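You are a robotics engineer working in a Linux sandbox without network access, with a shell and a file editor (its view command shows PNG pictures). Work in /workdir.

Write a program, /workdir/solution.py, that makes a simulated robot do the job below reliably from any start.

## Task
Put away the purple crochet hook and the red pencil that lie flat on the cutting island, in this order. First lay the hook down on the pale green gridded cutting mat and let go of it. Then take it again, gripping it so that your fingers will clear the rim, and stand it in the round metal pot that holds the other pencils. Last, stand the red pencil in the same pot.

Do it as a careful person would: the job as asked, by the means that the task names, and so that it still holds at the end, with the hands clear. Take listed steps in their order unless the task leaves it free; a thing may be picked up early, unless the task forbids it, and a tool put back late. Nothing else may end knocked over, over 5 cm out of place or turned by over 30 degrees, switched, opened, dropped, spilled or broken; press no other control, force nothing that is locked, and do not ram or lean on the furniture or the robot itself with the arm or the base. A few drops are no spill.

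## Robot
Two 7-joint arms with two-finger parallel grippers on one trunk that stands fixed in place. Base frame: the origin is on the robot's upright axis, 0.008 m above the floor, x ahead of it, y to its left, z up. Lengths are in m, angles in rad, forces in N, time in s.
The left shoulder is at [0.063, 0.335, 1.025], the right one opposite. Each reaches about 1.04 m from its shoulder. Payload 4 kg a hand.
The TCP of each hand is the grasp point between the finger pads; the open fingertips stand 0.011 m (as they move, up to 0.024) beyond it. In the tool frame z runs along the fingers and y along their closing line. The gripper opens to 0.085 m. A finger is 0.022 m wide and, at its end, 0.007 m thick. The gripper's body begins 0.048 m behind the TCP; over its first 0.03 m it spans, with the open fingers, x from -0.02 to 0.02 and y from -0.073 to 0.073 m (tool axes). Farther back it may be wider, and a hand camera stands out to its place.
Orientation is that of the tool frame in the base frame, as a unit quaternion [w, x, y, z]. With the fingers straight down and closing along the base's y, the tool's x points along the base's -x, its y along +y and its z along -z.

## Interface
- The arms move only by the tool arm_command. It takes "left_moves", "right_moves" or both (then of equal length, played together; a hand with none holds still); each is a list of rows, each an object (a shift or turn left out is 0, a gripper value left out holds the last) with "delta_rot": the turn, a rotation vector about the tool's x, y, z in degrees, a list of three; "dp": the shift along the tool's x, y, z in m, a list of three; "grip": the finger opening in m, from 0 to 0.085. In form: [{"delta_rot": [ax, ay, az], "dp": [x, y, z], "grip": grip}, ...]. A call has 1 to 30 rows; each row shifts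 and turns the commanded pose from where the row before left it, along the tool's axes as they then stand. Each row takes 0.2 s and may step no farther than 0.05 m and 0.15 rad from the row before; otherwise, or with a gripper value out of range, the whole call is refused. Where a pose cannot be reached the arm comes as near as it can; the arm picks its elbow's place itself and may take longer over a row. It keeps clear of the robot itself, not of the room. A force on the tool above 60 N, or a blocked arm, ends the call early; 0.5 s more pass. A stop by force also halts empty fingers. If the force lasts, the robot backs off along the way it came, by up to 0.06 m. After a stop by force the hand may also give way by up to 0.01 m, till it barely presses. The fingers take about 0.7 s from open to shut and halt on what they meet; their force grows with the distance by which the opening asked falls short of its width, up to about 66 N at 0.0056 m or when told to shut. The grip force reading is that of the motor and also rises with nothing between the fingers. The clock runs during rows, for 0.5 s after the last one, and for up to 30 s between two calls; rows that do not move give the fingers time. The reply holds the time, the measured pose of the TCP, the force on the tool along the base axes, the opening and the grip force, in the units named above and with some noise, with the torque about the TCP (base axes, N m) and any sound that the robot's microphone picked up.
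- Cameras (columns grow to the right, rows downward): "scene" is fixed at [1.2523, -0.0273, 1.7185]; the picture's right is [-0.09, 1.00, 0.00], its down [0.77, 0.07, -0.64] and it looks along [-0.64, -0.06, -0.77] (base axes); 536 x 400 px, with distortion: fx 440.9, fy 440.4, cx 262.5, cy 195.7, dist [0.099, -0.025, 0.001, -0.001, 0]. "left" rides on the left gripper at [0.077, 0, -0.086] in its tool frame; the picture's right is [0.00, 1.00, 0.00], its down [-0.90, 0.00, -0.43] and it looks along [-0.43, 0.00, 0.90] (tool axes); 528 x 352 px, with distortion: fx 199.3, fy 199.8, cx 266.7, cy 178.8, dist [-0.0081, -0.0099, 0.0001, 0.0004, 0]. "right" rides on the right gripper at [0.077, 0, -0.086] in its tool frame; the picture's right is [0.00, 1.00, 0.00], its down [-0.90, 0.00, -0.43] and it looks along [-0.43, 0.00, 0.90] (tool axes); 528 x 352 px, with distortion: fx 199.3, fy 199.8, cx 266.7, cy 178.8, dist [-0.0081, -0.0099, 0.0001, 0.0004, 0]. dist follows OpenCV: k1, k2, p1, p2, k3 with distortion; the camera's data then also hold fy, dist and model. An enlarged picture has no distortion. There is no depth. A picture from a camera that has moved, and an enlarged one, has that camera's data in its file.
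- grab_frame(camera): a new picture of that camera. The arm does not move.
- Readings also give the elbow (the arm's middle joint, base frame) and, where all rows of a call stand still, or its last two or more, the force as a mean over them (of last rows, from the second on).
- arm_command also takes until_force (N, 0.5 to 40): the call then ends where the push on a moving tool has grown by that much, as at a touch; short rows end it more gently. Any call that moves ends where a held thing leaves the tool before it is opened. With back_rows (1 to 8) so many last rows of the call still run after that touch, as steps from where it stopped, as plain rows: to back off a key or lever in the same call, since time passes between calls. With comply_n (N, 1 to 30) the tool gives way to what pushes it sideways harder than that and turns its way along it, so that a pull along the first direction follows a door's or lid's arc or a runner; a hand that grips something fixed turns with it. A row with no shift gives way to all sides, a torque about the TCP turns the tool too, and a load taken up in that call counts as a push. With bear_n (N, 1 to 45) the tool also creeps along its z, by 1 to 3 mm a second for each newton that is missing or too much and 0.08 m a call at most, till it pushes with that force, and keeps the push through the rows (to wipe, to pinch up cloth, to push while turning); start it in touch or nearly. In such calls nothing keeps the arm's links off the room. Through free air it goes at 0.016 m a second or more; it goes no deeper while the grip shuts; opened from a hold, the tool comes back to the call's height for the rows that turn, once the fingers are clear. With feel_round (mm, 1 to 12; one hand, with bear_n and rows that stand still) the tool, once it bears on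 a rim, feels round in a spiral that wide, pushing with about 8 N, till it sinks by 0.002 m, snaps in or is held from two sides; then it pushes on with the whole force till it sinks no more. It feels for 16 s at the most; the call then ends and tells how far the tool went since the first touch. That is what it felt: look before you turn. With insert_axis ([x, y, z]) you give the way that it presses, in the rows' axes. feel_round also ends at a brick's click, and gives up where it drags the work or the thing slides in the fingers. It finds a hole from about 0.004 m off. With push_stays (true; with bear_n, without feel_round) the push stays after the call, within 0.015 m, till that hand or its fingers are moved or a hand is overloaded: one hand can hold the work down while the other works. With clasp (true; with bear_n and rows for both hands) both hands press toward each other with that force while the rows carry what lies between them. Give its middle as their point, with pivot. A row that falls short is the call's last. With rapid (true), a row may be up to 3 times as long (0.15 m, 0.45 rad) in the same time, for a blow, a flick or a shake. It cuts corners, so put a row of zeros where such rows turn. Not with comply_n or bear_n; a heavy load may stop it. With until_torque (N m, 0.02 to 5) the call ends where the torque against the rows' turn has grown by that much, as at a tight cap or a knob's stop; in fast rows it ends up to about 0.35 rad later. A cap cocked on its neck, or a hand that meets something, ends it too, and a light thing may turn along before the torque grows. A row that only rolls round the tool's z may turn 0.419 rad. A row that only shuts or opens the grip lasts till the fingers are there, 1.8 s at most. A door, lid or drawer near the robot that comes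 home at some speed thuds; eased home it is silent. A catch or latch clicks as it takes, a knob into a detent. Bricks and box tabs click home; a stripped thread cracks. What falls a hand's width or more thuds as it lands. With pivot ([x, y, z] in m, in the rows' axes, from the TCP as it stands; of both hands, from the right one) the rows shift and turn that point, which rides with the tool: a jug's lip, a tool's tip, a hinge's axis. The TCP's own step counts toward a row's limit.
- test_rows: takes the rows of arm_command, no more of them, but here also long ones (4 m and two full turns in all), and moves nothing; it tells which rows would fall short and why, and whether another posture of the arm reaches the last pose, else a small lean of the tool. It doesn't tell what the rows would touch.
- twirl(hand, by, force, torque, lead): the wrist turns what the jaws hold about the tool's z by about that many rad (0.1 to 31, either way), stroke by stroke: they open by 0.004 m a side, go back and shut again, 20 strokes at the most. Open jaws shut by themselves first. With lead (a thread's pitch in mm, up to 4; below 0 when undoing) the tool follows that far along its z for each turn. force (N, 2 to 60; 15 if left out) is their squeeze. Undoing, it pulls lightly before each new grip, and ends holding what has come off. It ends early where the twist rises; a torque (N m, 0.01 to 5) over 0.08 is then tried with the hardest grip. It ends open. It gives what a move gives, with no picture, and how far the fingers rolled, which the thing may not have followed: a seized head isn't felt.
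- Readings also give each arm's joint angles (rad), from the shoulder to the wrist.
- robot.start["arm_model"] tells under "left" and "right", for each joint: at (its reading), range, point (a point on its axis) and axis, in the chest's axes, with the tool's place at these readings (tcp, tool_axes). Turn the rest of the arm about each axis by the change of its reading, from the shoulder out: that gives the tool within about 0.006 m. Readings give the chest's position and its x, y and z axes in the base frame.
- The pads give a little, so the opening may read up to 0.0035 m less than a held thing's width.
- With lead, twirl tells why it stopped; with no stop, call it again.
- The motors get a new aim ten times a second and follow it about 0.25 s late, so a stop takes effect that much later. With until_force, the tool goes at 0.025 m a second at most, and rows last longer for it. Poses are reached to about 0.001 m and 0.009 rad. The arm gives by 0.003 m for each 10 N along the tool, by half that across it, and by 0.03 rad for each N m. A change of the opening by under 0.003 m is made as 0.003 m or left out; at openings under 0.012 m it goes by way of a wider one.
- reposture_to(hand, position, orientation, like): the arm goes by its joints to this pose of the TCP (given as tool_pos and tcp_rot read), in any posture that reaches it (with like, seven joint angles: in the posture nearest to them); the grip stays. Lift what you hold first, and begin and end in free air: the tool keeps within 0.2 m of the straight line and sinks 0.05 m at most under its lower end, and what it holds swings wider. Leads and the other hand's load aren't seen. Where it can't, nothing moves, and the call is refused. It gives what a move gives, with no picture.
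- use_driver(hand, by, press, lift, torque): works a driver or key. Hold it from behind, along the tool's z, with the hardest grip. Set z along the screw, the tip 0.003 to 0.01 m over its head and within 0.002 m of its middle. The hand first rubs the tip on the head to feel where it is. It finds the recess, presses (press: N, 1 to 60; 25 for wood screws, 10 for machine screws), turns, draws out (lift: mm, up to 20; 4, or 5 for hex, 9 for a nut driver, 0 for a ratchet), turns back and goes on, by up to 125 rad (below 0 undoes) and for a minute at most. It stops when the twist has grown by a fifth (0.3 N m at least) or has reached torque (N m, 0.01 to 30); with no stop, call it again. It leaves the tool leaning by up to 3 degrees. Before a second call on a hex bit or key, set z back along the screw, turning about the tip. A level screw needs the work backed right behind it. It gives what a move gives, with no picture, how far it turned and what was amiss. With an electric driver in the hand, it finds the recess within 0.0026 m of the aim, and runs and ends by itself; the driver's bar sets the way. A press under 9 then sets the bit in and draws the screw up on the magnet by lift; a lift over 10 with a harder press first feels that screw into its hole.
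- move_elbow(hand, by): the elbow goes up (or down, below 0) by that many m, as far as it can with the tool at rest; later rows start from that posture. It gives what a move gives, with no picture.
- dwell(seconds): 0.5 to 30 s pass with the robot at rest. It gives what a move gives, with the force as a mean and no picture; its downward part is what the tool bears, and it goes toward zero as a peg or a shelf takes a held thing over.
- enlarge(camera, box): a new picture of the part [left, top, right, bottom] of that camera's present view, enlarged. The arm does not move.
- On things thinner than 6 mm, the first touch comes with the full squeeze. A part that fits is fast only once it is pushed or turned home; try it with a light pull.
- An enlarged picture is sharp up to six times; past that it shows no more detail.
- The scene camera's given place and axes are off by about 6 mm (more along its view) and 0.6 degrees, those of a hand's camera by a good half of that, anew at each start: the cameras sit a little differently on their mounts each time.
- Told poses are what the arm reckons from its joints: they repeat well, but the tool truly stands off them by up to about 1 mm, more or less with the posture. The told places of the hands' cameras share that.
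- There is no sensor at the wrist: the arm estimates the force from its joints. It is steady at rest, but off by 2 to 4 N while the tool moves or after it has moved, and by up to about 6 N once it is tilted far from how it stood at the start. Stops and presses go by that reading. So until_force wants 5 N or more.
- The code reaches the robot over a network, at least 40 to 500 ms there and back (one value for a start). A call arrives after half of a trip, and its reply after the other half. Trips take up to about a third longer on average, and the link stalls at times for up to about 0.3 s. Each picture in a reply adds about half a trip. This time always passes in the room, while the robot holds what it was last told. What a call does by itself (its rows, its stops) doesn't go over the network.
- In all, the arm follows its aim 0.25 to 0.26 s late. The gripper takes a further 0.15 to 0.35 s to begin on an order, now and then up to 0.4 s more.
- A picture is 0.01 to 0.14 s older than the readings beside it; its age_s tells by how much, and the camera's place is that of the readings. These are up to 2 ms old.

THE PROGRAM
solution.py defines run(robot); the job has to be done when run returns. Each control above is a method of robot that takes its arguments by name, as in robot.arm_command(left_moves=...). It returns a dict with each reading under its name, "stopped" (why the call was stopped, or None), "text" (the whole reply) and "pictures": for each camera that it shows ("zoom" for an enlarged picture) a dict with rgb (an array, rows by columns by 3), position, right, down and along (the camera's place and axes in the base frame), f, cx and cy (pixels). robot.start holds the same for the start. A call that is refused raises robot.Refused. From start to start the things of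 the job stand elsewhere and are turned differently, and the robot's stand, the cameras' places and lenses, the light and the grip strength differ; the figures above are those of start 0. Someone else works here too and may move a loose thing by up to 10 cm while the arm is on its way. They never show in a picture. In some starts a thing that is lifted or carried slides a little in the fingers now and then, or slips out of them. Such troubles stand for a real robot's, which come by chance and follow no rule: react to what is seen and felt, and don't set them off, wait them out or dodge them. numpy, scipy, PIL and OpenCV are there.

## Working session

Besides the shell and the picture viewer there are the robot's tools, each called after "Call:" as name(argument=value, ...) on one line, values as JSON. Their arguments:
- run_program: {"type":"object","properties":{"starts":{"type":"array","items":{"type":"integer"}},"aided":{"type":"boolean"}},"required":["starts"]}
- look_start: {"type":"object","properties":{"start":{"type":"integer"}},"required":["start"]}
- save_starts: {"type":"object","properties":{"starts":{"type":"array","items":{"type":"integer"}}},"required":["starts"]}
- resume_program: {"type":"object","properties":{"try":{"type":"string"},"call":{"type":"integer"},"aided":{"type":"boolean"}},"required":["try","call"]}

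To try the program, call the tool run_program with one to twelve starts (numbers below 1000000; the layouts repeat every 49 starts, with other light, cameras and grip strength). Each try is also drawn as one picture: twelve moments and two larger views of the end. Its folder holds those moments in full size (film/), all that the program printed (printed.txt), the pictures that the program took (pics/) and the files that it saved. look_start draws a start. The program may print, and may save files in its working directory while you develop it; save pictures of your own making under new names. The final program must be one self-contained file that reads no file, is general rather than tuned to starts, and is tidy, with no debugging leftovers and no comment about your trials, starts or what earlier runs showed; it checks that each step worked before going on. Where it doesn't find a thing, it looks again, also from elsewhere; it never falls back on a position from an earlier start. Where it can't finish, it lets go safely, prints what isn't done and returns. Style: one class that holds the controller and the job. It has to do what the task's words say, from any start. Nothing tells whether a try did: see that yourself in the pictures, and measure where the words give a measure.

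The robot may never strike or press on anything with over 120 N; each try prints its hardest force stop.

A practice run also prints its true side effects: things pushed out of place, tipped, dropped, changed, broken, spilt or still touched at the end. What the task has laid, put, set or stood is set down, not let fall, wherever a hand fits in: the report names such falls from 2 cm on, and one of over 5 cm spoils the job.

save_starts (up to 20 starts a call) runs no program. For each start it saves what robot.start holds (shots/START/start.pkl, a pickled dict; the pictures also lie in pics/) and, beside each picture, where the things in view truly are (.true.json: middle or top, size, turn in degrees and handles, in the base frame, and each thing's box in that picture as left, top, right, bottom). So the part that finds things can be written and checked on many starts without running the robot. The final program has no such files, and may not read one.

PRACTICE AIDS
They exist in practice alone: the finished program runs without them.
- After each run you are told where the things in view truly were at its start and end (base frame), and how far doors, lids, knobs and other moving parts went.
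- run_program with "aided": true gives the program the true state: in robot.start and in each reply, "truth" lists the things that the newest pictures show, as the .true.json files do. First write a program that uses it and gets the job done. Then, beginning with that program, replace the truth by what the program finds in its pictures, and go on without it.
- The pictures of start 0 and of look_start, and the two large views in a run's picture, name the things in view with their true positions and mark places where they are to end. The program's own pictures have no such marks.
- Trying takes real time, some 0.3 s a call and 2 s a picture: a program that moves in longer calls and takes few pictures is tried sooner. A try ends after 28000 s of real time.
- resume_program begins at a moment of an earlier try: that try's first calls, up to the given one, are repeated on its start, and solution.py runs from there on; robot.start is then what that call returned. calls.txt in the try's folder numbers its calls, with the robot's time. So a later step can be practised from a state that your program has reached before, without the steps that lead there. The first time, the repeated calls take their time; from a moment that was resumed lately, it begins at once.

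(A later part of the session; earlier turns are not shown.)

```bash
cd /workdir && cp final_v2.py solution.py && cat dev/pens.py | head -50; python3 dev/pens.py 055_start217 138 150; cat runs/055_start217/printed.txt | head -30; tail -60 runs/055_start217/dbg.txt | cut -c1-220
```

```text
import pickle,numpy as np,sys
sys.path.insert(0,'/workdir')
import solution as S
np.set_printoptions(precision=3,suppress=True,linewidth=220)
d,a,b=sys.argv[1],int(sys.argv[2]),int(sys.argv[3])
start,log,keep=pickle.load(open('runs/'+d+'/log.pkl','rb')); g=None
for i,(n,k,r,tag) in enumerate(log[:b]):
    if 'job' in r: g=S.Grasp(*r['job'][0][:6])
    for t in r.get('truth',[]):
        if t['name']=='pencil pot' and 'centre' in t: pot=np.array(t['centre']); yaw=t['yaw']
    if i+1<a or 'clock' not in r: continue
    def pol(c): e=(np.array(c)-pot)*1000; return '(az%4.0f r%3.0f z%3.0f)'%(np.degrees(S.wrap(S.bearing(e)-np.radians(yaw))),np.hypot(*e[:2]),e[2]+60)
    h=g.hand; R=S.Rotation.from_quat(np.roll(r[h+'_tcp_rot'],-1)).as_matrix(); tcp=np.array(r[h+'_tool_pos'])
    print(i+1,tag,r['clock'],'pot',pot,yaw,'pinch',pol(tcp+R@g.point),'butt',pol(tcp+R@S.rod_in_hand(g)[0]),'F',r[h+'_contact_force'],r[h+'_grip_width'],bool(r['stopped']))
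    print('     ',' '.join('%s%s%d'%('H' if t['name']!='pencil' else round(t['size'][2]*1000),pol(t['centre']),t['tilt']) for t in sorted([t for t in r.get('truth',[]) if t['name'] in('pencil','crochet hook') and np.linalg.norm(t['centre']-pot)<.07],key=lambda t:t['size'][2])))
139 /stand 296.2 pot [ 0.448 -0.027  0.992] -85.0 pinch (az  52 r 30 z217) butt (az  49 r 31 z 76) F [-1.0, 0.0, 0.5] 0.0091 False
      H(az -59 r 32 z 76)105 160(az-151 r 37 z 84)8 168(az  19 r 36 z 86)13 168(az-102 r 39 z 87)9 176(az 103 r 39 z 91)9 176(az -16 r 37 z 90)14 184(az 152 r 39 z 95)8
140 /stand 299.8 pot [ 0.448 -0.027  0.992] -85.0 pinch (az  74 r 42 z155) butt (az  44 r 28 z 16) F [-1.2, 0.3, -0.6] 0.0091 False
      H(az -59 r 32 z 76)105 160(az  68 r 38 z 98)7 160(az-151 r 37 z 84)8 168(az  18 r 36 z 86)13 168(az-102 r 39 z 87)9 176(az 103 r 39 z 91)9 176(az -16 r 37 z 90)14 184(az 152 r 39 z 95)8
141 /stand 300.9 pot [ 0.448 -0.027  0.992] -85.0 pinch (az  73 r 43 z153) butt (az  42 r 29 z 14) F [-1.2, 0.8, -0.4] 0.0091 False
      H(az -59 r 32 z 76)105 160(az  67 r 38 z 96)7 160(az-151 r 37 z 84)8 168(az  18 r 36 z 86)13 168(az-102 r 39 z 87)9 176(az 103 r 39 z 91)9 176(az -16 r 37 z 90)14 184(az 152 r 39 z 95)8
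142 /stand/touch 304.0 pot [ 0.448 -0.027  0.992] -85.0 pinch (az  73 r 43 z141) butt (az  42 r 29 z  2) F [-0.7, 0.7, 4.2] 0.0091 False
      H(az -59 r 32 z 76)105 160(az  67 r 38 z 84)7 160(az-151 r 37 z 84)8 168(az  18 r 36 z 86)13 168(az-102 r 39 z 87)9 176(az 103 r 39 z 91)9 176(az -16 r 37 z 90)14 184(az 152 r 39 z 95)8
143 /stand 305.0 pot [ 0.448 -0.027  0.992] -85.0 pinch (az  74 r 43 z141) butt (az  43 r 29 z  2) F [-0.7, 0.9, 3.1] 0.0091 False
      H(az -59 r 32 z 76)105 160(az  67 r 38 z 84)7 160(az-151 r 37 z 84)8 168(az  18 r 36 z 86)13 168(az-102 r 39 z 87)9 176(az 103 r 39 z 91)9 176(az -16 r 37 z 90)14 184(az 152 r 39 z 95)8
144 /stand 306.0 pot [ 0.448 -0.027  0.992] -85.0 pinch (az  73 r 43 z142) butt (az  41 r 29 z  3) F [-0.2, 0.4, -0.2] 0.0091 False
      H(az -59 r 32 z 76)105 160(az  67 r 38 z 85)7 160(az-151 r 37 z 84)8 168(az  17 r 35 z 87)13 168(az-102 r 39 z 87)9 176(az 103 r 39 z 91)9 176(az -16 r 38 z 90)14 184(az 152 r 39 z 95)8
145 /stand 307.8 pot [ 0.448 -0.027  0.992] -85.0 pinch (az  73 r 43 z142) butt (az  42 r 29 z  3) F [-0.2, 0.6, -0.1] 0.0175 False
      H(az -59 r 32 z 76)105 160(az  70 r 39 z 84)9 160(az-151 r 37 z 84)8 168(az  17 r 35 z 87)13 168(az-102 r 39 z 87)9 176(az 103 r 39 z 91)9 176(az -16 r 38 z 90)14 184(az 152 r 39 z 95)8
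146 /stand 313.4 pot [ 0.448 -0.027  0.992] -85.0 pinch (az  74 r 44 z182) butt (az  55 r 35 z 41) F [-0.5, 1.5, -0.2] 0.0175 False
      H(az -41 r  9 z 67)124 160(az 113 r 19 z 72)34 160(az-129 r 18 z 72)35 168(az  16 r 36 z 87)13 168(az -77 r 16 z 74)37 176(az -16 r 38 z 90)14 176(az 159 r 19 z 79)35 184(az-144 r 18 z 81)36
147 /stand 319.1 pot [ 0.448 -0.027  0.992] -85.0 pinch (az -39 r 48 z349) butt (az  46 r 32 z219) F [-0.3, -0.2, -1.5] 0.0175 False
      H(az -41 r  9 z 67)124 160(az 113 r 19 z 72)34 160(az-129 r 18 z 72)35 168(az  16 r 36 z 87)13 168(az -77 r 16 z 74)37 176(az -16 r 38 z 90)14 176(az 159 r 19 z 79)35 184(az-144 r 18 z 81)36
150 /inspect_pot/travel 326.2 pot [ 0.448 -0.027  0.992] -85.0 pinch (az -57 r112 z270) butt (az 121 r 15 z209) F [1.2, -0.6, 0.4] 0.0175 False
      H(az -41 r  9 z 67)124 160(az 113 r 19 z 72)34 160(az-129 r 18 z 72)35 168(az  16 r 36 z 87)13 168(az -77 r 16 z 74)37 176(az -16 r 38 z 90)14 176(az 159 r 19 z 79)35 184(az-144 r 18 z 81)36
[99 216] confirm pencil [ 0.596  -0.0661  0.9362 -3.0098  0.    ] [1.   0.07] err al -3.8 ac -0.9 z 0.2 an 0.6
[101 221] touch True [ 0.582 -0.068  0.956  0.132 -0.004 -0.   ] F[-0.1, -0.2, 2.3] over -0.9
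[101 221] feel_top [0.2 0.1 0.3]
[104 225] plan_entry pencil cost inf
[106 230] check_hold pencil w0.0088 centre err al 3.6 ac -0.9 y -0.6
[108 235] touch True [ 0.738  0.145  0.96   1.675 -0.002  0.174] F[0.0, 0.2, 5.2] over 0.5
[112 239] confirm pencil [ 0.7409  0.1587  0.9392 -1.4636  0.    ] [0.99 0.31] err al -2.1 ac 0.7 z 0.2 an 0.1
[112 239] choose_grasp pencil right reach 0.141 turn 180 pitch 60 roll 0 skew -5 [ 3.3 13.4]
[120 261] confirm pencil [ 0.7401  0.1601  0.9392 -1.4606  0.    ] [0.99 0.45] err al -3.6 ac 0.2 z 0.2 an 0.3
[122 267] touch True [0.756 0.005 0.956 1.595 1.057 0.006] F[-0.4, 1.1, 0.5] over -1.4
[122 267] feel_top [ 0.2  0.1  0.3 -0.2]
[126 273] plan_entry pencil cost 14.8
[132 285] find_pot [ 0.447  -0.029   0.9322] [0.48 0.18] [-1.  -2.   0.2]
[133 285] measure_hold pencil True [6.88 0.48] true swing -0.6
[133 285] check_hold pencil w0.0091 centre err al 3.9 ac 0.6 y -3.4
[133 285] !! /stand: the pencil has turned in the fingers (np.float64(6.8754935415698535), np.float64(0.4760996313656078))
the pencil has turned in the fingers
[133 285] plan_entry pencil cost 13.2
[137 288] find_pot [ 0.447  -0.029   0.9322] [0.49 0.18] [-1.  -2.   0.2]
[138 288] measure_hold pencil True [7.33 0.45] true swing -0.6
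[138 288] check_hold pencil w0.0091 centre err al 3.6 ac 7.5 y -3.6
[142 304] touch True [ 0.502 -0.05   1.088 -1.038 -0.531  0.167] F[-0.7, 0.7, 4.2] dz -1.5
[148 319] MOVED red [0.433, -0.017, 1.004] -72.0 -> [0.465, -0.018, 1.004] -157.0 34 /inspect_pot/glimpse_pot
[148 319] MOVED red [0.465, -0.018, 1.004] -157.0 -> [0.433, -0.017, 1.004] -72.0 35 /inspect_pot/glimpse_pot
[148 319] find_pot [ 0.447  -0.03    0.9322] [0.47 0.21] [-1.  -3.   0.2]
[149 319] MOVED red [0.433, -0.017, 1.004] -72.0 -> [0.465, -0.018, 1.004] -157.0 34 /inspect_pot/travel
[149 319] MOVED red [0.465, -0.018, 1.004] -157.0 -> [0.433, -0.017, 1.004] -72.0 35 /inspect_pot/travel
[150 326] MOVED red [0.433, -0.017, 1.004] -72.0 -> [0.465, -0.018, 1.004] -157.0 34 /inspect_pot/travel
[150 326] MOVED red [0.465, -0.018, 1.004] -157.0 -> [0.433, -0.017, 1.004] -72.0 35 /inspect_pot/travel
[151 327] MOVED red [0.433, -0.017, 1.004] -72.0 -> [0.465, -0.018, 1.004] -157.0 34 /inspect_pot/travel
[151 327] MOVED red [0.465, -0.018, 1.004] -157.0 -> [0.433, -0.017, 1.004] -72.0 35 /inspect_pot/travel
[152 330] MOVED red [0.433, -0.017, 1.004] -72.0 -> [0.465, -0.018, 1.004] -157.0 34 /inspect_pot
[152 330] MOVED red [0.465, -0.018, 1.004] -157.0 -> [0.433, -0.017, 1.004] -72.0 35 /inspect_pot
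[153 330] MOVED red [0.433, -0.017, 1.004] -72.0 -> [0.465, -0.018, 1.004] -157.0 34 /inspect_pot
[153 330] MOVED red [0.465, -0.018, 1.004] -157.0 -> [0.433, -0.017, 1.004] -72.0 35 /inspect_pot
[154 331] MOVED red [0.433, -0.017, 1.004] -72.0 -> [0.465, -0.018, 1.004] -157.0 34 /inspect_pot
[154 331] MOVED red [0.465, -0.018, 1.004] -157.0 -> [0.433, -0.017, 1.004] -72.0 35 /inspect_pot
[155 332] MOVED red [0.433, -0.017, 1.004] -72.0 -> [0.465, -0.018, 1.004] -157.0 34 /inspect_pot
[155 332] MOVED red [0.465, -0.018, 1.004] -157.0 -> [0.433, -0.017, 1.004] -72.0 35 /inspect_pot
[156 332] MOVED red [0.433, -0.017, 1.004] -72.0 -> [0.465, -0.018, 1.004] -157.0 34 /inspect_pot
[156 332] MOVED red [0.465, -0.018, 1.004] -157.0 -> [0.433, -0.017, 1.004] -72.0 35 /inspect_pot
[157 334] MOVED red [0.433, -0.017, 1.004] -72.0 -> [0.465, -0.018, 1.004] -157.0 34 /inspect_pot
[157 334] MOVED red [0.465, -0.018, 1.004] -157.0 -> [0.433, -0.017, 1.004] -72.0 35 /inspect_pot
[158 334] MOVED red [0.433, -0.017, 1.004] -72.0 -> [0.465, -0.018, 1.004] -157.0 34 /inspect_pot
[158 334] MOVED red [0.465, -0.018, 1.004] -157.0 -> [0.433, -0.017, 1.004] -72.0 35 /inspect_pot
[159 336] MOVED red [0.433, -0.017, 1.004] -72.0 -> [0.465, -0.018, 1.004] -157.0 34 /inspect_pot
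[159 336] MOVED red [0.465, -0.018, 1.004] -157.0 -> [0.433, -0.017, 1.004] -72.0 35 /inspect_pot
[160 336] MOVED red [0.433, -0.017, 1.004] -72.0 -> [0.465, -0.018, 1.004] -157.0 34 /inspect_pot
[160 336] MOVED red [0.465, -0.018, 1.004] -157.0 -> [0.433, -0.017, 1.004] -72.0 35 /inspect_pot
[160 336] find_pot [ 0.446  -0.028   0.9322] [0.49 0.26] [-2.  -1.   0.2]
[160 336] find_standing hook 0.96
[160 336] find_standing pencil 0.72
[160 336] find_pencils 4
[160 336] find_shafts 5
   FINAL hook [-5. -7.  7.] span 0.127 124
   FINAL pencil [-15.  10.  12.] span 0.137 35
[161 336] MOVED red [0.433, -0.017, 1.004] -72.0 -> [0.465, -0.018, 1.004] -157.0 34 
[161 336] MOVED red [0.465, -0.018, 1.004] -157.0 -> [0.433, -0.017, 1.004] -72.0 35 
[162 341] MOVED red [0.433, -0.017, 1.004] -72.0 -> [0.465, -0.018, 1.004] -157.0 34 
END 342.1 163 standing {'pencil', 'hook'} cpu 52.378761583
```

```bash
cd /workdir && cat dev/debug.py; cat dev/skid3.py; cat dev/skid4.py
```

```text
# ---- DEV ONLY ----
import pickle, time, traceback
np.set_printoptions(precision=4, suppress=True, linewidth=220)
import builtins
_out = open('dbg.txt', 'w')
def print(*a, **k): builtins.print(*a, file=_out, flush=True)
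class Proxy:
    def __init__(s, r):
        s.r, s.start, s.Refused, s.log, s.seen, s.clock = r, r.start, r.Refused, [], {}, 0; s.tag = ''
        s.note(r.start)
    def note(s, r):
        s.clock = r.get('clock', s.clock)
        for t in r.get('truth', []):
            n = t['name']
            if 'centre' not in t and n != 'cutting mat': continue
            if n == 'pencil' and abs(t['size'][2] - 0.16) < 0.001 and (t['tilt'] > 25 or 'pencil pot' in s.seen and 'white' in s.seen and norm(np.array(t['centre']) - s.seen['white']['centre']) > 0.012): n = 'red'
            if n == 'pencil' and abs(t['size'][2] - 0.16) < 0.001: n = 'white'
            if n in ('pencil', 'thread tangle', 'cutting mat') and 'centre' in t: continue
            old = s.seen.get(n)
            if old and 'centre' in t and 'centre' in old and norm(np.array(t['centre']) - old['centre']) > 0.004 and (n not in ('red', 'crochet hook') or not s.job.held and 'stand' not in s.tag and 'lay' not in s.tag) and 'portfolio' not in n and 'book' not in n and 'pattern' not in n:
                print('[%d %.0f] MOVED' % (len(s.log) + 1, s.clock), n, old['centre'], old.get('yaw'), '->', t['centre'], t.get('yaw'), t.get('tilt'), s.tag)
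            s.seen[n] = t
    def __getattr__(s, name):
        f = getattr(s.r, name)
        def call(**k):
            r = f(**k); s.note(r)
            s.log.append((name, {a: b for a, b in k.items() if 'moves' not in a}, r, getattr(s, 'tag', '')))
            return r
        return call
def _traced(name, show):
    f = getattr(Job, name)
    def g(self, *a, **k):
        t0 = time.process_time(); old = getattr(self.robot, 'tag', ''); self.robot.tag = old + '/' + name
        try: r = f(self, *a, **k)
        except Trouble as e:
            if not hasattr(e, 'told'): e.told = 1; print('[%d %.0f] !! %s: %s' % (len(self.robot.log), self.robot.clock, self.robot.tag, e), str(getattr(self, 'debug', ''))[:200].replace('\n', ' '))
            raise
        finally: self.robot.tag = old
        o = show(self, a, r)
        if o is not None: print('[%d %.0f] %s %s' % (len(self.robot.log), self.robot.clock, name, o))
        return r
    setattr(Job, name, g)
def _true(self, name):
    t = self.robot.seen.get('crochet hook' if name == 'hook' else 'red')
    return t and (np.array(t['centre']), np.radians(t['yaw'] + (90 if name == 'hook' else -90)), t['tilt'])
def _rod(self, a, r):
    if r is None: return a[0] + ' None %s' % (_true(self, a[0]),)
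    o = '%s %s %s' % (a[0], r, np.round(self.debug, 2)); t = _true(self, a[0])
    if t:
        e = r[:3] + way(r[3]) * RODS[a[0]].length / 2 - t[0]
        o += ' err al %.1f ac %.1f z %.1f an %.1f' % (1000 * e @ way(t[1]), 1000 * e @ way(t[1] + np.pi / 2), 1000 * e[2], np.degrees(wrap(r[3] - t[1])))
    return o
def _pot(self, a, r):
    t = self.robot.seen.get('pencil pot')
    return '%s %s %s' % (r, np.round(self.debug, 2), '' if r is None or not t else ((r + 0.06 * UP - t['centre']) * 1000).round(1))
def _st(self, h): return '%s F%s' % (self.pose(h).round(3), self.reading[h + '_contact_force'])
_traced('find_rod', _rod); _traced('find_pot', _pot)
def _hold(self, a, r):
    g = self.held; t = _true(self, g.name); o = None
    if t:
        tcp, ax = self.frame(g.hand); b, d = rod_in_hand(g); c = (t[0] - tcp) @ ax - (b + d * RODS[g.name].length / 2)
        o = '%s w%.4f centre err al %.1f ac %.1f y %.1f' % (g.name, self.opening(g.hand), 1000 * c @ d, 1000 * c @ np.cross(d, [0, 1, 0]), 1000 * c[1])
    return o if 'stand' in self.robot.tag or 'lay' in self.robot.tag else None
_traced('check_hold', _hold)
def _mh(self, a, r):
    g = self.taken; t = _true(self, g.name); self.robot.log[-1][2]['job'] = (tuple(g), self.frame(g.hand), self.opening(g.hand), t); o = ''
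    if t:
        tcp, ax = self.frame(g.hand); c = (t[0] - tcp) @ ax - g.point
        o = 'true swing %.1f' % np.degrees(np.arctan2(c[2], c[0]) - g.pitch)
    return '%s %s %s %s' % (g.name, r is not None, np.round(self.debug, 2), o)
_traced('measure_hold', _mh); _traced('glimpse_pot', lambda s, a, r: None)
def _conf(self, a, r):
    self.debug = self.debug[1:]; return _rod(self, a[1:], r)
_traced('confirm', _conf)
def _stand(self, a, r):
    for n, k in (('hook', 'crochet hook'), ('pencil', 'red')):
        t = self.robot.seen.get(k)
        if n in self.standing and t: print('   FINAL', n, ((np.array(t['centre']) - self.robot.seen['pencil pot']['centre']) * 1000).round(), 'span', round(t['foot_top_z'][1] - t['foot_top_z'][0], 3), t['tilt'])
_traced('inspect_pot', _stand)
_traced('find_pencils', lambda s, a, r: len(r)); _traced('find_shafts', lambda s, a, r: len(r))
_traced('find_standing', lambda s, a, r: '%s %.2f' % (a[0], s.debug) if s.debug > 0.3 else None)
_traced('choose_grasp', lambda s, a, r: '%s %s reach %.3f turn %.0f pitch %.0f roll %.0f skew %.0f %s' % (r[0].name, r[0].hand, r[0].reach, np.degrees(r[0].turn), np.degrees(r[0].pitch), np.degrees(r[1]), np.degrees(r[2]), np.round(s.debug, 1)))
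_traced('touch', lambda s, a, r: '%s %s' % (r, _st(s, a[0])) + (' %s %.1f' % ('dz' if s.robot.tag.endswith('stand') else 'over', 1000 * (s.pose(a[0])[2] - a[1]))))
_traced('pick', lambda s, a, r: None)
_traced('feel_top', lambda s, a, r: np.round(1000 * (np.array(s.felt) + 0.06 - s.robot.seen['pencil pot']['centre'][2]), 1))
_traced('untangle', lambda s, a, r: 'reposture %s' % s.reading[a[0] + '_joint angles'] if s.robot.log and s.robot.log[-1][0] == 'reposture_to' else None)
for _n in ('lay', 'recover', 'survey', 'stand', 'travel', 'locate'):
    if hasattr(Job, _n): _traced(_n, lambda s, a, r: None)
def run(robot):
    p = Proxy(robot); j = p.job = Job(p)
    try: j.run()
    except Exception: print(traceback.format_exc()); builtins.print(traceback.format_exc()[-300:])
    finally:
        keep = {k: v for k, v in j.__dict__.items() if k not in ('robot', 'field', 'held', 'taken')}
        pickle.dump((robot.start, p.log[:260], keep), open('log.pkl', 'wb'))
        print('END', p.clock, len(p.log), 'standing', j.standing, 'cpu', time.process_time())
_traced('plan_entry', lambda s, a, r: '%s cost %.1f' % (a[0].name, r[0]) if s.held else None)
import pickle,numpy as np,sys,os
sys.path.insert(0,'/workdir')
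import solution as S
np.set_printoptions(precision=3,suppress=True,linewidth=220)
rows=[]
for d in sys.argv[1:]:
    if not os.path.exists(d+'/log.pkl'): continue
    try: start,log,keep=pickle.load(open(d+'/log.pkl','rb'))
    except Exception: continue
    g=None
    for i,e in enumerate(log):
        if len(e)<4: break
        n,k,r,tag=e
        if 'job' in r: g=S.Grasp(*r['job'][0][:6])
        for t in r.get('truth',[]):
            if t['name']=='pencil pot' and 'centre' in t: pot=np.array(t['centre']); yaw=t['yaw']
        if tag=='/stand/touch' and i+8<len(log) and log[i+1][3]!=tag and g and g.name=='hook':
            h=g.hand; held=None; fin=None
            for m in range(i,min(i+16,len(log))):
                r=log[m][2]; c=[t for t in r.get('truth',[]) if t['name']=='crochet hook']
                if not c or 'clock' not in r: continue
                if r[h+'_grip_width']<0.009 and fin is None: held=(r,c[0])
                else: fin=c[0]
            if not held or not fin: continue
            r,t=held; R=S.Rotation.from_quat(np.roll(r[h+'_tcp_rot'],-1)).as_matrix()
            p=np.array(r[h+'_tool_pos'])+R@g.point; c=np.array(t['centre']); u=(p-c)/np.linalg.norm(p-c)
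            foot=c-0.073*u-pot; az=np.arctan2(u[1],u[0])
            rows.append((1000*foot@S.way(az),d[5:],1000*foot@S.way(az+np.pi/2),np.degrees(np.arccos(u[2])),1000*(t['foot_top_z'][0]-pot[2]+.056),np.degrees(S.wrap(az-np.radians(yaw))),np.degrees(S.wrap(az-S.tool_pose(p,R)[3])),1000*(fin['foot_top_z'][1]-fin['foot_top_z'][0])))
for r in sorted(rows): print('foot %3.0f %-14s side %3.0f lean %3.0f drop %2.0f potaz %4.0f rel %4.0f span %3.0f'%r, '<<<' if r[-1]<136 else '')
import pickle,numpy as np,sys,os
sys.path.insert(0,'/workdir')
import solution as S
np.set_printoptions(precision=3,suppress=True,linewidth=220)
rows=[]
for d in sys.argv[1:]:
    if not os.path.exists(d+'/log.pkl'): continue
    try: start,log,keep=pickle.load(open(d+'/log.pkl','rb'))
    except Exception: continue
    g=None
    for i,e in enumerate(log):
        if len(e)<4: break
        n,k,r,tag=e
        if 'job' in r: g=S.Grasp(*r['job'][0][:6])
        for t in r.get('truth',[]):
            if t['name']=='pencil pot' and 'centre' in t: pot=np.array(t['centre']); yaw=t['yaw']
        if tag=='/stand/touch' and i+8<len(log) and log[i+1][3]!=tag and g and g.name=='pencil':
            h=g.hand; held=None; fin=[]
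            for m in range(i,min(i+40,len(log))):
                if len(log[m])<4: break
                r=log[m][2]
                def az(t): return np.degrees(S.wrap(S.bearing(np.array(t['centre'])-pot)-np.radians(yaw)))
                c=[t for t in r.get('truth',[]) if t['name']=='pencil' and abs(t['size'][2]-.16)<.002 and not (abs(S.wrap(np.radians(az(t)+152)))<.12 and t['tilt']<12)]
                if not c or 'clock' not in r: continue
                if r[h+'_grip_width']<0.011 and not fin: held=(r,c[0])
                else: fin.append((r['clock'],c[0]))
            if not held or not fin: continue
            r,t=held; R=S.Rotation.from_quat(np.roll(r[h+'_tcp_rot'],-1)).as_matrix()
            p=np.array(r[h+'_tool_pos'])+R@g.point; c=np.array(t['centre']); u=(p-c)/np.linalg.norm(p-c)
            foot=c-0.08*u-pot; a=np.arctan2(u[1],u[0])
            e=np.array(fin[0][1]['centre'])-pot
            rows.append((d[5:],1000*foot@S.way(a),1000*foot@S.way(a+np.pi/2),np.degrees(np.arccos(u[2])),t['tilt'],1000*(t['foot_top_z'][0]-pot[2]+.056),np.degrees(S.wrap(a-np.radians(yaw))),np.degrees(S.wrap(a-S.tool_pose(p,R)[3])),1000*np.hypot(*e[:2]),fin[0][1]['tilt'],fin[-1][1]['tilt'],fin[-1][0]-fin[0][0]))
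for r in rows: print('%-14s foot %3.0f side %3.0f lean %3.0f/%2.0f drop %2.0f potaz %4.0f rel %4.0f  r %2.0f tilt %2.0f -> %2.0f after %3.0f'%r, '<<<' if r[-2]>22 else '')
```

```bash
cd /workdir && ls runs | sed 's/_.*//' | sort | uniq -c | tr '\n' ' '; echo; for d in runs/03[5-9]* runs/04* runs/05*; do [ -f $d/dbg.txt ] && grep -A1 measure_hold $d/dbg.txt | grep -v '^--' | paste - - | sed "s|^|${d#runs/} |" | sed 's/measure_hold//; s/check_hold//; s/centre err//' ; done | awk '{print}' | cut -c1-150 | tail -150
```

```text
      1 003       1 004       1 005      12 006       4 007       1 008       2 009       6 010       1 011       8 012       1 013      10 014       1 015      12 016       1 017       1 018       1 019       1 020       8 021      12 022       1 023       1 024       1 025      12 026       1 027       1 028      12 029      12 030       4 031      12 032      12 033       1 034       1 035      12 036       1 037       1 038       1 039       1 040       1 041      12 042      12 043       1 044      12 045      10 046       9 047      12 048       1 049       1 050       1 051       1 052       4 053       1 054       6 055 
036_start122 [87 179]  hook True [1.6  0.49] true swing 2.2	[87 179]  hook w0.0059  al 0.6 ac -2.4 y 0.8
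036_start122 [176 366]  pencil True [-0.46  0.5 ] true swing 0.5	[176 366]  pencil w0.0088  al 4.4 ac -0.5 y -0.3
036_start125 [70 135]  hook True [1.38 0.5 ] true swing 2.0	[70 135]  hook w0.0060  al 1.0 ac -2.1 y 0.5
036_start125 [126 248]  pencil True [-0.23  0.5 ] true swing -0.3	[126 248]  pencil w0.0088  al 6.0 ac 0.3 y 1.1
036_start155 [101 201]  hook True [-0.46  0.5 ] true swing 0.4	[101 201]  hook w0.0060  al 2.4 ac -0.4 y 0.7
036_start155 [159 328]  pencil True [-0.   0.5] true swing -0.9	[159 328]  pencil w0.0089  al 3.7 ac 0.9 y -0.5
036_start158 [70 123]  hook True [-1.6  0.5] true swing -0.4	[70 123]  hook w0.0060  al 0.0 ac 0.4 y 1.1
036_start158 [157 283]  pencil True [0.23 0.5 ] true swing 0.4	[157 283]  pencil w0.0092  al 4.1 ac -0.4 y 1.6
036_start159 [76 139]  hook True [-0.   0.5] true swing -1.4	[76 139]  hook w0.0061  al 5.2 ac 1.3 y 1.8
036_start159 [133 263]  pencil True [1.6  0.44] true swing 0.8	[133 263]  pencil w0.0090  al 4.1 ac -0.8 y -0.4
036_start161 [74 152]  hook True [2.06 0.5 ] true swing 3.3	[74 152]  hook w0.0060  al -1.2 ac -3.6 y 1.7
036_start161 [152 316]  pencil True [-0.    0.48] true swing -0.1	[152 316]  pencil w0.0088  al 3.9 ac 0.1 y -0.4
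036_start169 [92 183]  hook True [-0.69  0.5 ] true swing -0.2	[92 183]  hook w0.0060  al 0.4 ac 0.3 y 1.0
036_start169 [144 258]  hook False [-0.    0.04] true swing 40.2	[144 258]  hook w0.0060  al 11.2 ac -43.0 y 0.4
036_start169 [173 328]  hook True [-0.92  0.5 ] true swing 0.0	[173 328]  hook w0.0060  al 1.3 ac -0.0 y -0.6
036_start169 [276 535]  pencil True [6.88 0.5 ] true swing -9.1	[276 535]  pencil w0.0080  al -213.3 ac 43.8 y 10.2
036_start169 [281 538]  pencil True [6.88 0.5 ] true swing -4.1	[281 538]  pencil w0.0080  al -213.0 ac 53.2 y 5.8
036_start172 [68 129]  hook True [-0.69  0.5 ] true swing -0.9	[68 129]  hook w0.0060  al 3.6 ac 1.0 y 0.7
036_start172 [125 241]  pencil True [-1.15  0.5 ] true swing 0.1	[125 241]  pencil w0.0088  al 7.0 ac -0.1 y 1.3
036_start174 [85 154]  hook True [-1.15  0.5 ] true swing -0.2	[85 154]  hook w0.0060  al 2.8 ac 0.2 y 0.5
036_start174 [140 270]  pencil True [-0.69  0.5 ] true swing 0.1	[140 270]  pencil w0.0088  al 4.5 ac -0.1 y -0.2
036_start207 [172 286]  hook True [-0.92  0.5 ] true swing 0.1	[172 286]  hook w0.0059  al 0.6 ac -0.2 y -0.1
036_start207 [315 541]  pencil True [0.23 0.5 ] true swing -0.1	[315 541]  pencil w0.0089  al 5.3 ac 0.1 y -0.4
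036_start218 [95 185]  hook True [-0.92  0.5 ] true swing -0.6	[95 185]  hook w0.0059  al 0.6 ac 0.7 y 1.2
036_start267 [96 210]  hook True [-0.46  0.49] true swing 2.2	[96 210]  hook w0.0061  al -3.2 ac -2.5 y 1.6
036_start267 [326 682]  pencil True [1.15 0.5 ] true swing 2.7	[326 682]  pencil w0.0081  al 4.4 ac -2.7 y 1.4
042_start109 [112 179]  hook True [-1.38  0.5 ] true swing -1.0	[112 179]  hook w0.0048  al 0.8 ac 1.1 y 0.2
042_start109 [165 279]  pencil True [0.46 0.5 ] true swing 0.7	[165 279]  pencil w0.0090  al 4.1 ac -0.7 y -1.9
042_start122 [100 200]  hook True [2.29 0.5 ] true swing 2.6	[100 200]  hook w0.0059  al 2.0 ac -2.7 y 1.1
042_start122 [159 335]  pencil True [14.44  0.49] true swing 14.5	[159 335]  pencil w0.0077  al 6.7 ac -14.0 y 0.1
042_start122 [164 340]  pencil True [14.21  0.5 ] true swing 15.4	[164 340]  pencil w0.0077  al 4.4 ac -1.0 y -0.2
042_start125 [68 126]  hook True [1.6 0.5] true swing 2.1	[68 126]  hook w0.0060  al 2.6 ac -2.1 y 1.5
042_start125 [179 327]  pencil True [0.92 0.5 ] true swing 1.0	[179 327]  pencil w0.0080  al 7.2 ac -0.9 y -0.9
042_start158 [70 121]  hook True [-0.69  0.5 ] true swing -0.5	[70 121]  hook w0.0060  al 2.7 ac 0.5 y 1.2
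042_start158 [122 220]  pencil True [0.69 0.4 ] true swing -0.3	[122 220]  pencil w0.0088  al 4.2 ac 0.3 y -0.2
042_start161 [102 192]  hook True [0.46 0.5 ] true swing 0.4	[102 192]  hook w0.0060  al 2.3 ac -0.4 y 0.8
042_start161 [166 332]  pencil True [0.23 0.5 ] true swing -1.9	[166 332]  pencil w0.0080  al 4.2 ac 1.9 y 0.3
042_start169 [118 223]  hook True [2.98 0.5 ] true swing 2.9	[118 223]  hook w0.0060  al 2.2 ac -3.1 y 0.7
042_start169 [123 225]  hook True [2.98 0.5 ] true swing 3.4	[123 225]  hook w0.0060  al 2.2 ac -0.4 y 1.1
042_start169 [206 386]  pencil True [0.69 0.5 ] true swing -8.9	[206 386]  pencil w0.0080  al -192.9 ac 39.6 y 84.6
042_start218 [151 285]  hook True [-0.69  0.5 ] true swing 0.2	[151 285]  hook w0.0059  al 1.1 ac -0.2 y 1.1
042_start218 [205 388]  pencil False [24.29  0.16] true swing 0.3	[205 388]  pencil w0.0092  al 3.3 ac -0.3 y -2.8
042_start218 [230 440]  pencil True [0.92 0.5 ] true swing 0.1	[230 440]  pencil w0.0089  al 2.8 ac -0.1 y -0.1
042_start316 [142 272]  hook True [0.46 0.5 ] true swing 1.8	[142 272]  hook w0.0061  al 0.9 ac -1.9 y 1.6
042_start316 [219 436]  pencil True [-1.38  0.5 ] true swing 0.1	[219 436]  pencil w0.0088  al 4.6 ac -0.1 y 1.0
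042_start54 [68 129]  hook True [-0.69  0.5 ] true swing 0.2	[68 129]  hook w0.0061  al 1.9 ac -0.2 y 0.7
042_start54 [121 235]  pencil True [0.23 0.48] true swing 0.4	[121 235]  pencil w0.0087  al 3.9 ac -0.4 y 0.5
042_start63 [75 165]  hook True [-0.   0.5] true swing 0.7	[75 165]  hook w0.0060  al 2.2 ac -0.8 y 0.4
042_start63 [134 307]  pencil True [0.69 0.5 ] true swing 0.3	[134 307]  pencil w0.0088  al 4.3 ac -0.3 y -0.8
042_start69 [101 214]  hook True [3.21 0.5 ] true swing 3.9	[101 214]  hook w0.0061  al -1.2 ac -4.3 y 0.9
042_start69 [107 219]  hook True [3.21 0.5 ] true swing 4.3	[107 219]  hook w0.0061  al -0.5 ac -1.2 y 1.3
042_start69 [236 490]  pencil True [0.69 0.5 ] true swing -0.1	[236 490]  pencil w0.0076  al 3.3 ac 0.1 y 0.6
042_start77 [72 156]  hook True [-0.   0.5] true swing 1.4	[72 156]  hook w0.0061  al -0.0 ac -1.5 y 1.6
042_start77 [133 301]  pencil True [0.23 0.5 ] true swing -0.5	[133 301]  pencil w0.0090  al 1.8 ac 0.5 y 0.1
043_start125 [113 186]  hook True [0.92 0.5 ] true swing 2.0	[113 186]  hook w0.0060  al 0.0 ac -2.2 y 0.6
043_start125 [235 392]  pencil True [0.46 0.48] true swing -0.2	[235 392]  pencil w0.0088  al 4.9 ac 0.2 y 0.2
043_start147 [75 129]  hook True [0.69 0.5 ] true swing 1.5	[75 129]  hook w0.0061  al -0.7 ac -1.7 y 1.7
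043_start147 [133 239]  pencil True [7.33 0.5 ] true swing 6.5	[133 239]  pencil w0.0080  al 3.5 ac -6.5 y 0.0
043_start147 [138 242]  pencil True [7.33 0.5 ] true swing 6.1	[138 242]  pencil w0.0076  al 3.1 ac 1.2 y 0.5
043_start148 [72 128]  hook True [0.46 0.5 ] true swing 0.9	[72 128]  hook w0.0061  al 2.1 ac -0.9 y 1.0
043_start148 [130 238]  pencil True [-0.92  0.49] true swing -0.5	[130 238]  pencil w0.0088  al 2.8 ac 0.5 y -0.3
043_start149 [88 155]  hook True [-0.69  0.5 ] true swing 0.9	[88 155]  hook w0.0061  al 2.1 ac -1.0 y 1.5
043_start149 [150 284]  pencil True [-0.46  0.5 ] true swing -0.9	[150 284]  pencil w0.0088  al 3.8 ac 0.9 y 0.5
043_start150 [77 149]  hook True [1.38 0.5 ] true swing 1.1	[77 149]  hook w0.0060  al 2.4 ac -1.1 y 1.2
043_start150 [132 258]  pencil True [0.46 0.5 ] true swing 1.4	[132 258]  pencil w0.0085  al 4.9 ac -1.3 y 0.1
043_start151 [73 151]  hook True [-0.92  0.5 ] true swing -0.0	[73 151]  hook w0.0061  al 1.3 ac 0.0 y 2.2
043_start151 [132 283]  pencil True [-0.69  0.5 ] true swing -0.6	[132 283]  pencil w0.0086  al 3.6 ac 0.6 y -0.1
043_start152 [69 126]  hook True [-1.38  0.5 ] true swing 0.3	[69 126]  hook w0.0060  al 0.9 ac -0.3 y 1.2
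043_start152 [167 314]  pencil True [0.23 0.5 ] true swing -0.5	[167 314]  pencil w0.0089  al 5.8 ac 0.5 y 0.5
043_start153 [160 299]  hook True [8.71 0.5 ] true swing 9.5	[160 299]  hook w0.0048  al 2.1 ac -10.1 y 0.3
043_start153 [165 301]  hook True [8.48 0.5 ] true swing 9.2	[165 301]  hook w0.0048  al 1.9 ac -0.5 y 0.2
043_start153 [242 452]  pencil True [0.69 0.5 ] true swing 1.9	[242 452]  pencil w0.0088  al 2.3 ac -2.0 y -0.8
043_start154 [72 149]  hook True [-0.69  0.5 ] true swing 0.2	[72 149]  hook w0.0059  al -0.3 ac -0.2 y 1.1
043_start154 [123 263]  pencil True [-0.46  0.5 ] true swing 0.1	[123 263]  pencil w0.0087  al 4.4 ac -0.1 y 0.0
043_start158 [72 121]  hook True [-0.23  0.5 ] true swing -0.4	[72 121]  hook w0.0060  al 0.7 ac 0.4 y 0.4
043_start158 [123 217]  pencil True [0.69 0.5 ] true swing -0.1	[123 217]  pencil w0.0088  al 3.2 ac 0.1 y -1.0
043_start169 [145 274]  hook True [4.81 0.5 ] true swing 5.4	[145 274]  hook w0.0060  al -0.7 ac -6.0 y 0.8
043_start169 [150 276]  hook True [5.04 0.5 ] true swing 5.6	[150 276]  hook w0.0060  al -1.4 ac -0.8 y 1.6
043_start169 [227 434]  pencil True [-0.23  0.5 ] true swing -0.9	[227 434]  pencil w0.0088  al 1.1 ac 0.9 y -0.4
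043_start77 [74 163]  hook True [-0.46  0.5 ] true swing 0.6	[74 163]  hook w0.0061  al -0.3 ac -0.7 y 0.6
043_start77 [136 310]  pencil True [-0.46  0.5 ] true swing -2.2	[136 310]  pencil w0.0090  al 1.9 ac 2.3 y 0.4
045_start112 [74 137]  hook True [-0.   0.5] true swing 0.4	[74 137]  hook w0.0060  al 2.0 ac -0.4 y 0.6
045_start112 [137 264]  pencil True [0.46 0.49] true swing 0.1	[137 264]  pencil w0.0088  al 5.2 ac -0.1 y 0.6
045_start149 [74 143]  hook True [-0.23  0.5 ] true swing 0.6	[74 143]  hook w0.0061  al 2.8 ac -0.7 y 0.8
045_start149 [132 260]  pencil True [-0.23  0.5 ] true swing -0.7	[132 260]  pencil w0.0088  al 5.3 ac 0.6 y 0.7
045_start152 [155 279]  hook True [-1.6  0.5] true swing -0.7	[155 279]  hook w0.0048  al -0.3 ac 0.8 y -0.6
045_start152 [216 391]  pencil True [0.92 0.5 ] true swing 0.2	[216 391]  pencil w0.0089  al 5.8 ac -0.2 y -1.3
045_start156 [72 130]  hook True [0.92 0.5 ] true swing 2.1	[72 130]  hook w0.0060  al 1.6 ac -2.2 y 1.2
045_start156 [134 257]  pencil True [-0.46  0.5 ] true swing 0.4	[134 257]  pencil w0.0080  al 5.4 ac -0.4 y -0.2
045_start157 [73 126]  hook True [-0.69  0.49] true swing -1.4	[73 126]  hook w0.0060  al -0.3 ac 1.5 y -0.1
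045_start157 [131 243]  pencil True [-0.69  0.5 ] true swing 0.7	[131 243]  pencil w0.0087  al -1.2 ac -0.8 y -2.5
045_start160 [74 130]  hook True [-0.46  0.5 ] true swing 0.4	[74 130]  hook w0.0061  al 1.2 ac -0.4 y 1.1
045_start160 [164 292]  pencil True [-0.   0.5] true swing -1.1	[164 292]  pencil w0.0080  al 5.7 ac 1.0 y -0.3
045_start162 [110 198]  hook True [-0.23  0.5 ] true swing -0.7	[110 198]  hook w0.0061  al 3.2 ac 0.7 y 0.7
045_start162 [172 326]  pencil True [-0.   0.5] true swing 1.5	[172 326]  pencil w0.0088  al 3.2 ac -1.5 y -1.4
045_start163 [99 207]  hook True [0.46 0.5 ] true swing 1.8	[99 207]  hook w0.0061  al 0.1 ac -1.9 y -0.1
045_start163 [196 409]  pencil True [4.13 0.47] true swing -0.6	[196 409]  pencil w0.0092  al 4.1 ac 0.6 y -2.3
045_start163 [201 413]  pencil True [0.69 0.46] true swing -0.2	[201 413]  pencil w0.0092  al 4.3 ac 4.3 y -3.5
045_start163 [206 417]  pencil True [0.92 0.44] true swing 0.1	[206 417]  pencil w0.0092  al 3.8 ac 0.6 y -2.8
045_start164 [68 129]  hook True [0.23 0.5 ] true swing -0.0	[68 129]  hook w0.0059  al 3.7 ac 0.0 y 1.1
045_start164 [121 238]  pencil True [-0.23  0.5 ] true swing -0.3	[121 238]  pencil w0.0088  al 4.9 ac 0.3 y 0.2
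045_start165 [90 141]  hook True [-0.23  0.5 ] true swing 0.5	[90 141]  hook w0.0061  al 1.2 ac -0.6 y 1.7
045_start165 [156 268]  pencil True [0.46 0.5 ] true swing 0.1	[156 268]  pencil w0.0087  al 2.3 ac -0.1 y 0.8
045_start166 [73 144]  hook True [1.6 0.5] true swing 2.4	[73 144]  hook w0.0059  al -1.2 ac -2.6 y 1.5
045_start166 [129 261]  pencil True [1.38 0.49] true swing -1.2	[129 261]  pencil w0.0081  al 3.5 ac 1.2 y -0.4
045_start77 [71 152]  hook True [-0.   0.5] true swing 0.9	[71 152]  hook w0.0061  al 0.1 ac -1.0 y 1.4
045_start77 [130 294]  pencil True [-0.   0.5] true swing -0.0	[130 294]  pencil w0.0090  al 1.0 ac 0.0 y 0.3
053_start112 [97 175]  hook True [-0.   0.5] true swing 0.0	[97 175]  hook w0.0060  al 2.2 ac -0.0 y 0.4
053_start112 [161 311]  pencil True [-0.   0.5] true swing 0.1	[161 311]  pencil w0.0088  al 2.0 ac -0.1 y -0.1
053_start217 [72 149]  hook True [-1.15  0.49] true swing 0.2	[72 149]  hook w0.0059  al 0.8 ac -0.2 y -0.1
053_start217 [131 282]  pencil True [0.69 0.38] true swing -0.2	[131 282]  pencil w0.0088  al 3.7 ac 0.2 y -2.5
053_start225 [105 211]  hook True [2.29 0.5 ] true swing 2.5	[105 211]  hook w0.0059  al 0.7 ac -2.7 y 1.2
053_start225 [167 350]  pencil True [1.15 0.5 ] true swing 0.5	[167 350]  pencil w0.0081  al 1.1 ac -0.5 y 0.5
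053_start365 [95 165]  hook True [2.52 0.5 ] true swing 2.4	[95 165]  hook w0.0061  al 0.3 ac -2.6 y 1.2
053_start365 [183 327]  pencil True [-0.23  0.5 ] true swing 0.9	[183 327]  pencil w0.0087  al 3.8 ac -0.9 y -0.4
055_start149 [74 143]  hook True [-0.92  0.5 ] true swing -0.4	[74 143]  hook w0.0061  al 2.2 ac 0.4 y 1.3
055_start149 [136 275]  pencil True [0.23 0.5 ] true swing -0.9	[136 275]  pencil w0.0088  al 5.8 ac 0.9 y -0.3
055_start152 [69 140]  hook True [-0.69  0.5 ] true swing -0.5	[69 140]  hook w0.0060  al 2.3 ac 0.5 y 0.9
055_start152 [176 331]  pencil True [-0.   0.5] true swing 0.1	[176 331]  pencil w0.0089  al 3.6 ac -0.1 y -0.6
055_start158 [70 124]  hook True [-0.92  0.5 ] true swing -0.3	[70 124]  hook w0.0060  al -0.3 ac 0.3 y 0.9
055_start158 [140 257]  pencil True [-0.   0.5] true swing 0.4	[140 257]  pencil w0.0088  al 5.1 ac -0.4 y -0.1
055_start217 [73 152]  hook True [-0.92  0.49] true swing 0.3	[73 152]  hook w0.0059  al 0.4 ac -0.4 y 1.3
055_start217 [133 285]  pencil True [6.88 0.48] true swing -0.6	[133 285]  pencil w0.0091  al 3.9 ac 0.6 y -3.4
055_start217 [138 288]  pencil True [7.33 0.45] true swing -0.6	[138 288]  pencil w0.0091  al 3.6 ac 7.5 y -3.6
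055_start63 [73 163]  hook True [-0.46  0.5 ] true swing 0.0	[73 163]  hook w0.0060  al 1.4 ac -0.1 y 0.2
055_start63 [133 307]  pencil True [0.92 0.5 ] true swing -0.0	[133 307]  pencil w0.0088  al 4.5 ac 0.0 y 0.8
055_start77 [75 163]  hook True [0.46 0.5 ] true swing 1.3	[75 163]  hook w0.0061  al 0.9 ac -1.4 y 1.3
055_start77 [135 307]  pencil False [28.19  0.18] true swing -0.2	[135 307]  pencil w0.0093  al 2.9 ac 0.2 y -4.2
055_start77 [161 366]  pencil True [0.23 0.5 ] true swing -0.5	[161 366]  pencil w0.0090  al 2.3 ac 0.6 y 0.6
```

```bash
cd /workdir && timeout 550 python3 dev/skid3.py runs/029* runs/030* runs/032* runs/033* runs/036* runs/042* runs/043* runs/045* runs/053* runs/055* 2>&1 | cut -c1-110
```

```text
foot  -2 036_start159   side -10 lean  11 drop  0 potaz  -29 rel   27 span 141 
foot  -1 036_start174   side  -3 lean  11 drop  2 potaz  -31 rel -167 span 143 
foot  -1 033_start125   side   4 lean  20 drop  4 potaz   60 rel   33 span 123 <<<
foot  -1 036_start172   side  -3 lean  12 drop  1 potaz  -41 rel -170 span 141 
foot  -0 036_start155   side  -4 lean  10 drop  0 potaz  -30 rel -165 span 142 
foot   1 036_start158   side  -4 lean  13 drop  2 potaz  -34 rel -177 span 126 <<<
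foot   2 036_start267   side -10 lean  13 drop  2 potaz  -40 rel   12 span 143 
foot   2 036_start122   side   3 lean  13 drop  0 potaz   50 rel  -12 span 141 
foot   3 036_start169   side   1 lean  12 drop  0 potaz   40 rel -143 span 146 
foot   3 033_start124   side  -1 lean  13 drop  2 potaz  -63 rel  -20 span 143 
foot   3 036_start207   side   4 lean  13 drop  3 potaz   69 rel  176 span 142 
foot   3 053_start365   side  -7 lean  16 drop  4 potaz  -54 rel   -2 span 143 
foot   4 043_start125   side  -7 lean  14 drop  3 potaz  -45 rel   -1 span 143 
foot   4 033_start169   side  -2 lean  13 drop  1 potaz  -50 rel   12 span 142 
foot   4 036_start125   side  -7 lean   8 drop  2 potaz  -24 rel -161 span 123 <<<
foot   4 045_start166   side  -2 lean  14 drop  2 potaz  -51 rel   -3 span 142 
foot   5 036_start161   side  -9 lean   8 drop  1 potaz  -23 rel -144 span 143 
foot   5 029_start66    side   2 lean   9 drop  2 potaz   52 rel  167 span 142 
foot   5 029_start76    side   6 lean  10 drop  2 potaz   46 rel  160 span 143 
foot   5 043_start148   side  -4 lean  14 drop  4 potaz  -49 rel    6 span 144 
foot   6 042_start218   side -15 lean  15 drop  0 potaz  -23 rel   66 span 144 
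foot   6 043_start152   side  -4 lean  13 drop  2 potaz  -47 rel    8 span 143 
foot   6 042_start125   side  -5 lean  17 drop  3 potaz  -35 rel   57 span 145 
foot   6 032_start110   side   3 lean   8 drop  2 potaz  128 rel  174 span 142 
foot   6 032_start117   side   1 lean   9 drop  1 potaz   70 rel  178 span 143 
foot   6 032_start116   side  -1 lean  10 drop  3 potaz  -55 rel    1 span 143 
foot   6 033_start121   side  -1 lean  12 drop  2 potaz  -49 rel   13 span 143 
foot   7 032_start111   side  -6 lean   9 drop  2 potaz  -47 rel    1 span 143 
foot   7 053_start225   side  -1 lean  16 drop  4 potaz   59 rel   20 span 143 
foot   7 033_start109   side  -3 lean  11 drop  1 potaz  -40 rel   17 span 143 
foot   7 053_start112   side   1 lean  13 drop  2 potaz  -50 rel  179 span 143 
foot   7 045_start149   side  -3 lean  14 drop  4 potaz   68 rel   34 span 143 
foot   7 032_start113   side  -5 lean  11 drop  0 potaz  -47 rel   -2 span 144 
foot   8 043_start149   side  -2 lean  14 drop  3 potaz   65 rel   30 span 143 
foot   8 033_start123   side  -4 lean  11 drop  1 potaz  -45 rel    6 span 143 
foot   8 045_start163   side  -3 lean  14 drop  3 potaz   62 rel   30 span 142 
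foot   8 033_start127   side  -4 lean  12 drop  1 potaz   65 rel   16 span 143 
foot   8 055_start77    side  -5 lean  13 drop  2 potaz   62 rel    5 span 145 
foot   8 029_start70    side  -2 lean   9 drop  2 potaz  -41 rel -176 span 143 
foot   8 043_start169   side  -5 lean  14 drop  1 potaz  -55 rel  -13 span 143 
foot   8 029_start72    side   4 lean   8 drop  2 potaz  121 rel  174 span 143 
foot   8 033_start119   side  -2 lean  11 drop  0 potaz  -52 rel   -6 span 144 
foot   9 032_start108   side  -1 lean  11 drop  2 potaz  -49 rel    5 span 143 
foot   9 043_start150   side  -0 lean  13 drop  1 potaz   66 rel   40 span 144 
foot   9 043_start147   side  -5 lean  14 drop  1 potaz  -56 rel  -11 span 144 
foot   9 042_start122   side   2 lean  16 drop  2 potaz   67 rel   45 span 145 
foot   9 033_start122   side  -1 lean  16 drop  2 potaz   73 rel   50 span 123 <<<
foot   9 032_start118   side  -3 lean   9 drop  2 potaz  -45 rel   15 span 144 
foot   9 032_start98    side  -3 lean   8 drop  2 potaz  -45 rel    8 span 143 
foot   9 045_start160   side  -1 lean  15 drop  5 potaz   62 rel   29 span 144 
foot   9 033_start126   side  -1 lean  12 drop  0 potaz  -52 rel    1 span 143 
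foot   9 029_start78    side  -2 lean  10 drop  0 potaz  -78 rel -117 span 144 
foot   9 055_start149   side  -2 lean  13 drop  2 potaz   65 rel   30 span 143 
foot   9 033_start115   side  -1 lean  10 drop  0 potaz  -53 rel   -8 span 142 
foot   9 045_start77    side  -3 lean  13 drop  2 potaz   59 rel    2 span 143 
foot   9 055_start63    side  -0 lean   9 drop -0 potaz  -41 rel -163 span 123 <<<
foot   9 029_start67    side  -4 lean   8 drop  2 potaz  -58 rel    8 span 143 
foot   9 055_start152   side  -3 lean  14 drop  3 potaz   68 rel   32 span 143 
foot   9 043_start153   side  -5 lean  14 drop  2 potaz  -59 rel  -14 span 144 
foot  10 029_start69    side  -3 lean   9 drop -0 potaz  -57 rel    5 span 144 
foot  10 045_start112   side  -2 lean  12 drop  1 potaz  -47 rel -178 span 143 
foot  10 045_start165   side  -3 lean  14 drop  3 potaz   69 rel   34 span 144 
foot  10 045_start152   side  -4 lean  10 drop -0 potaz  -50 rel    5 span 144 
foot  10 043_start77    side  -6 lean  12 drop  2 potaz   63 rel    5 span 143 
foot  10 042_start169   side  -9 lean  16 drop  4 potaz  -42 rel   19 span 145 
foot  10 029_start73    side  -2 lean   9 drop  2 potaz  -52 rel    6 span 143 
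foot  10 043_start158   side  -2 lean  11 drop  3 potaz  -52 rel   -5 span 143 
foot  10 029_start75    side  -1 lean   8 drop  2 potaz  -50 rel    3 span 143 
foot  10 032_start114   side   1 lean   8 drop  3 potaz  -48 rel   20 span 144 
foot  11 042_start109   side  -7 lean  13 drop  2 potaz  -46 rel   20 span 144 
foot  11 029_start74    side   2 lean   8 drop  2 potaz  -47 rel  175 span 137 
foot  11 055_start217   side  -4 lean  14 drop  2 potaz  -59 rel  -33 span 144 
foot  11 043_start154   side   4 lean  13 drop  3 potaz   45 rel  -31 span 145 
foot  11 055_start158   side  -5 lean  10 drop  2 potaz  -47 rel   -0 span 144 
foot  11 045_start164   side  -7 lean  10 drop  3 potaz  -46 rel   -1 span 144 
foot  11 042_start316   side  -5 lean  15 drop  3 potaz  -56 rel    6 span 144 
foot  11 032_start112   side   5 lean   8 drop -0 potaz  -65 rel  174 span 143 
foot  11 042_start77    side  -3 lean  16 drop  0 potaz   78 rel   50 span 145 
foot  11 029_start77    side  -0 lean   8 drop  1 potaz  -58 rel    5 span 143 
foot  12 043_start151   side  -2 lean  13 drop  3 potaz   69 rel   31 span 143 
foot  12 032_start115   side  -1 lean  10 drop  2 potaz  -52 rel   -7 span 144 
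foot  12 042_start158   side  -9 lean  13 drop  3 potaz  -45 rel   22 span 134 <<<
foot  12 045_start157   side  -3 lean  12 drop  2 potaz   67 rel   31 span 143 
foot  12 032_start109   side   7 lean   5 drop  2 potaz  -59 rel  167 span 146 
foot  12 033_start158   side   3 lean   7 drop  1 potaz  -51 rel  176 span 123 <<<
foot  13 045_start156   side  -3 lean  12 drop  1 potaz   60 rel   14 span 144 
foot  13 053_start217   side  -0 lean  13 drop  3 potaz  -64 rel  -38 span 126 <<<
foot  14 042_start69    side  -5 lean  13 drop  2 potaz   63 rel    4 span 145 
foot  15 042_start63    side  -7 lean  10 drop  2 potaz  -42 rel -173 span 144 
foot  15 042_start161   side  -5 lean   9 drop -0 potaz  -41 rel -173 span 144 
foot  16 045_start162   side  -3 lean  11 drop  5 potaz   59 rel    4 span 145 
foot  16 042_start54    side  -5 lean  13 drop  1 potaz  -67 rel  -42 span 145 
foot  18 029_start61    side   7 lean   5 drop  2 potaz  -50 rel  166 span 146 
```

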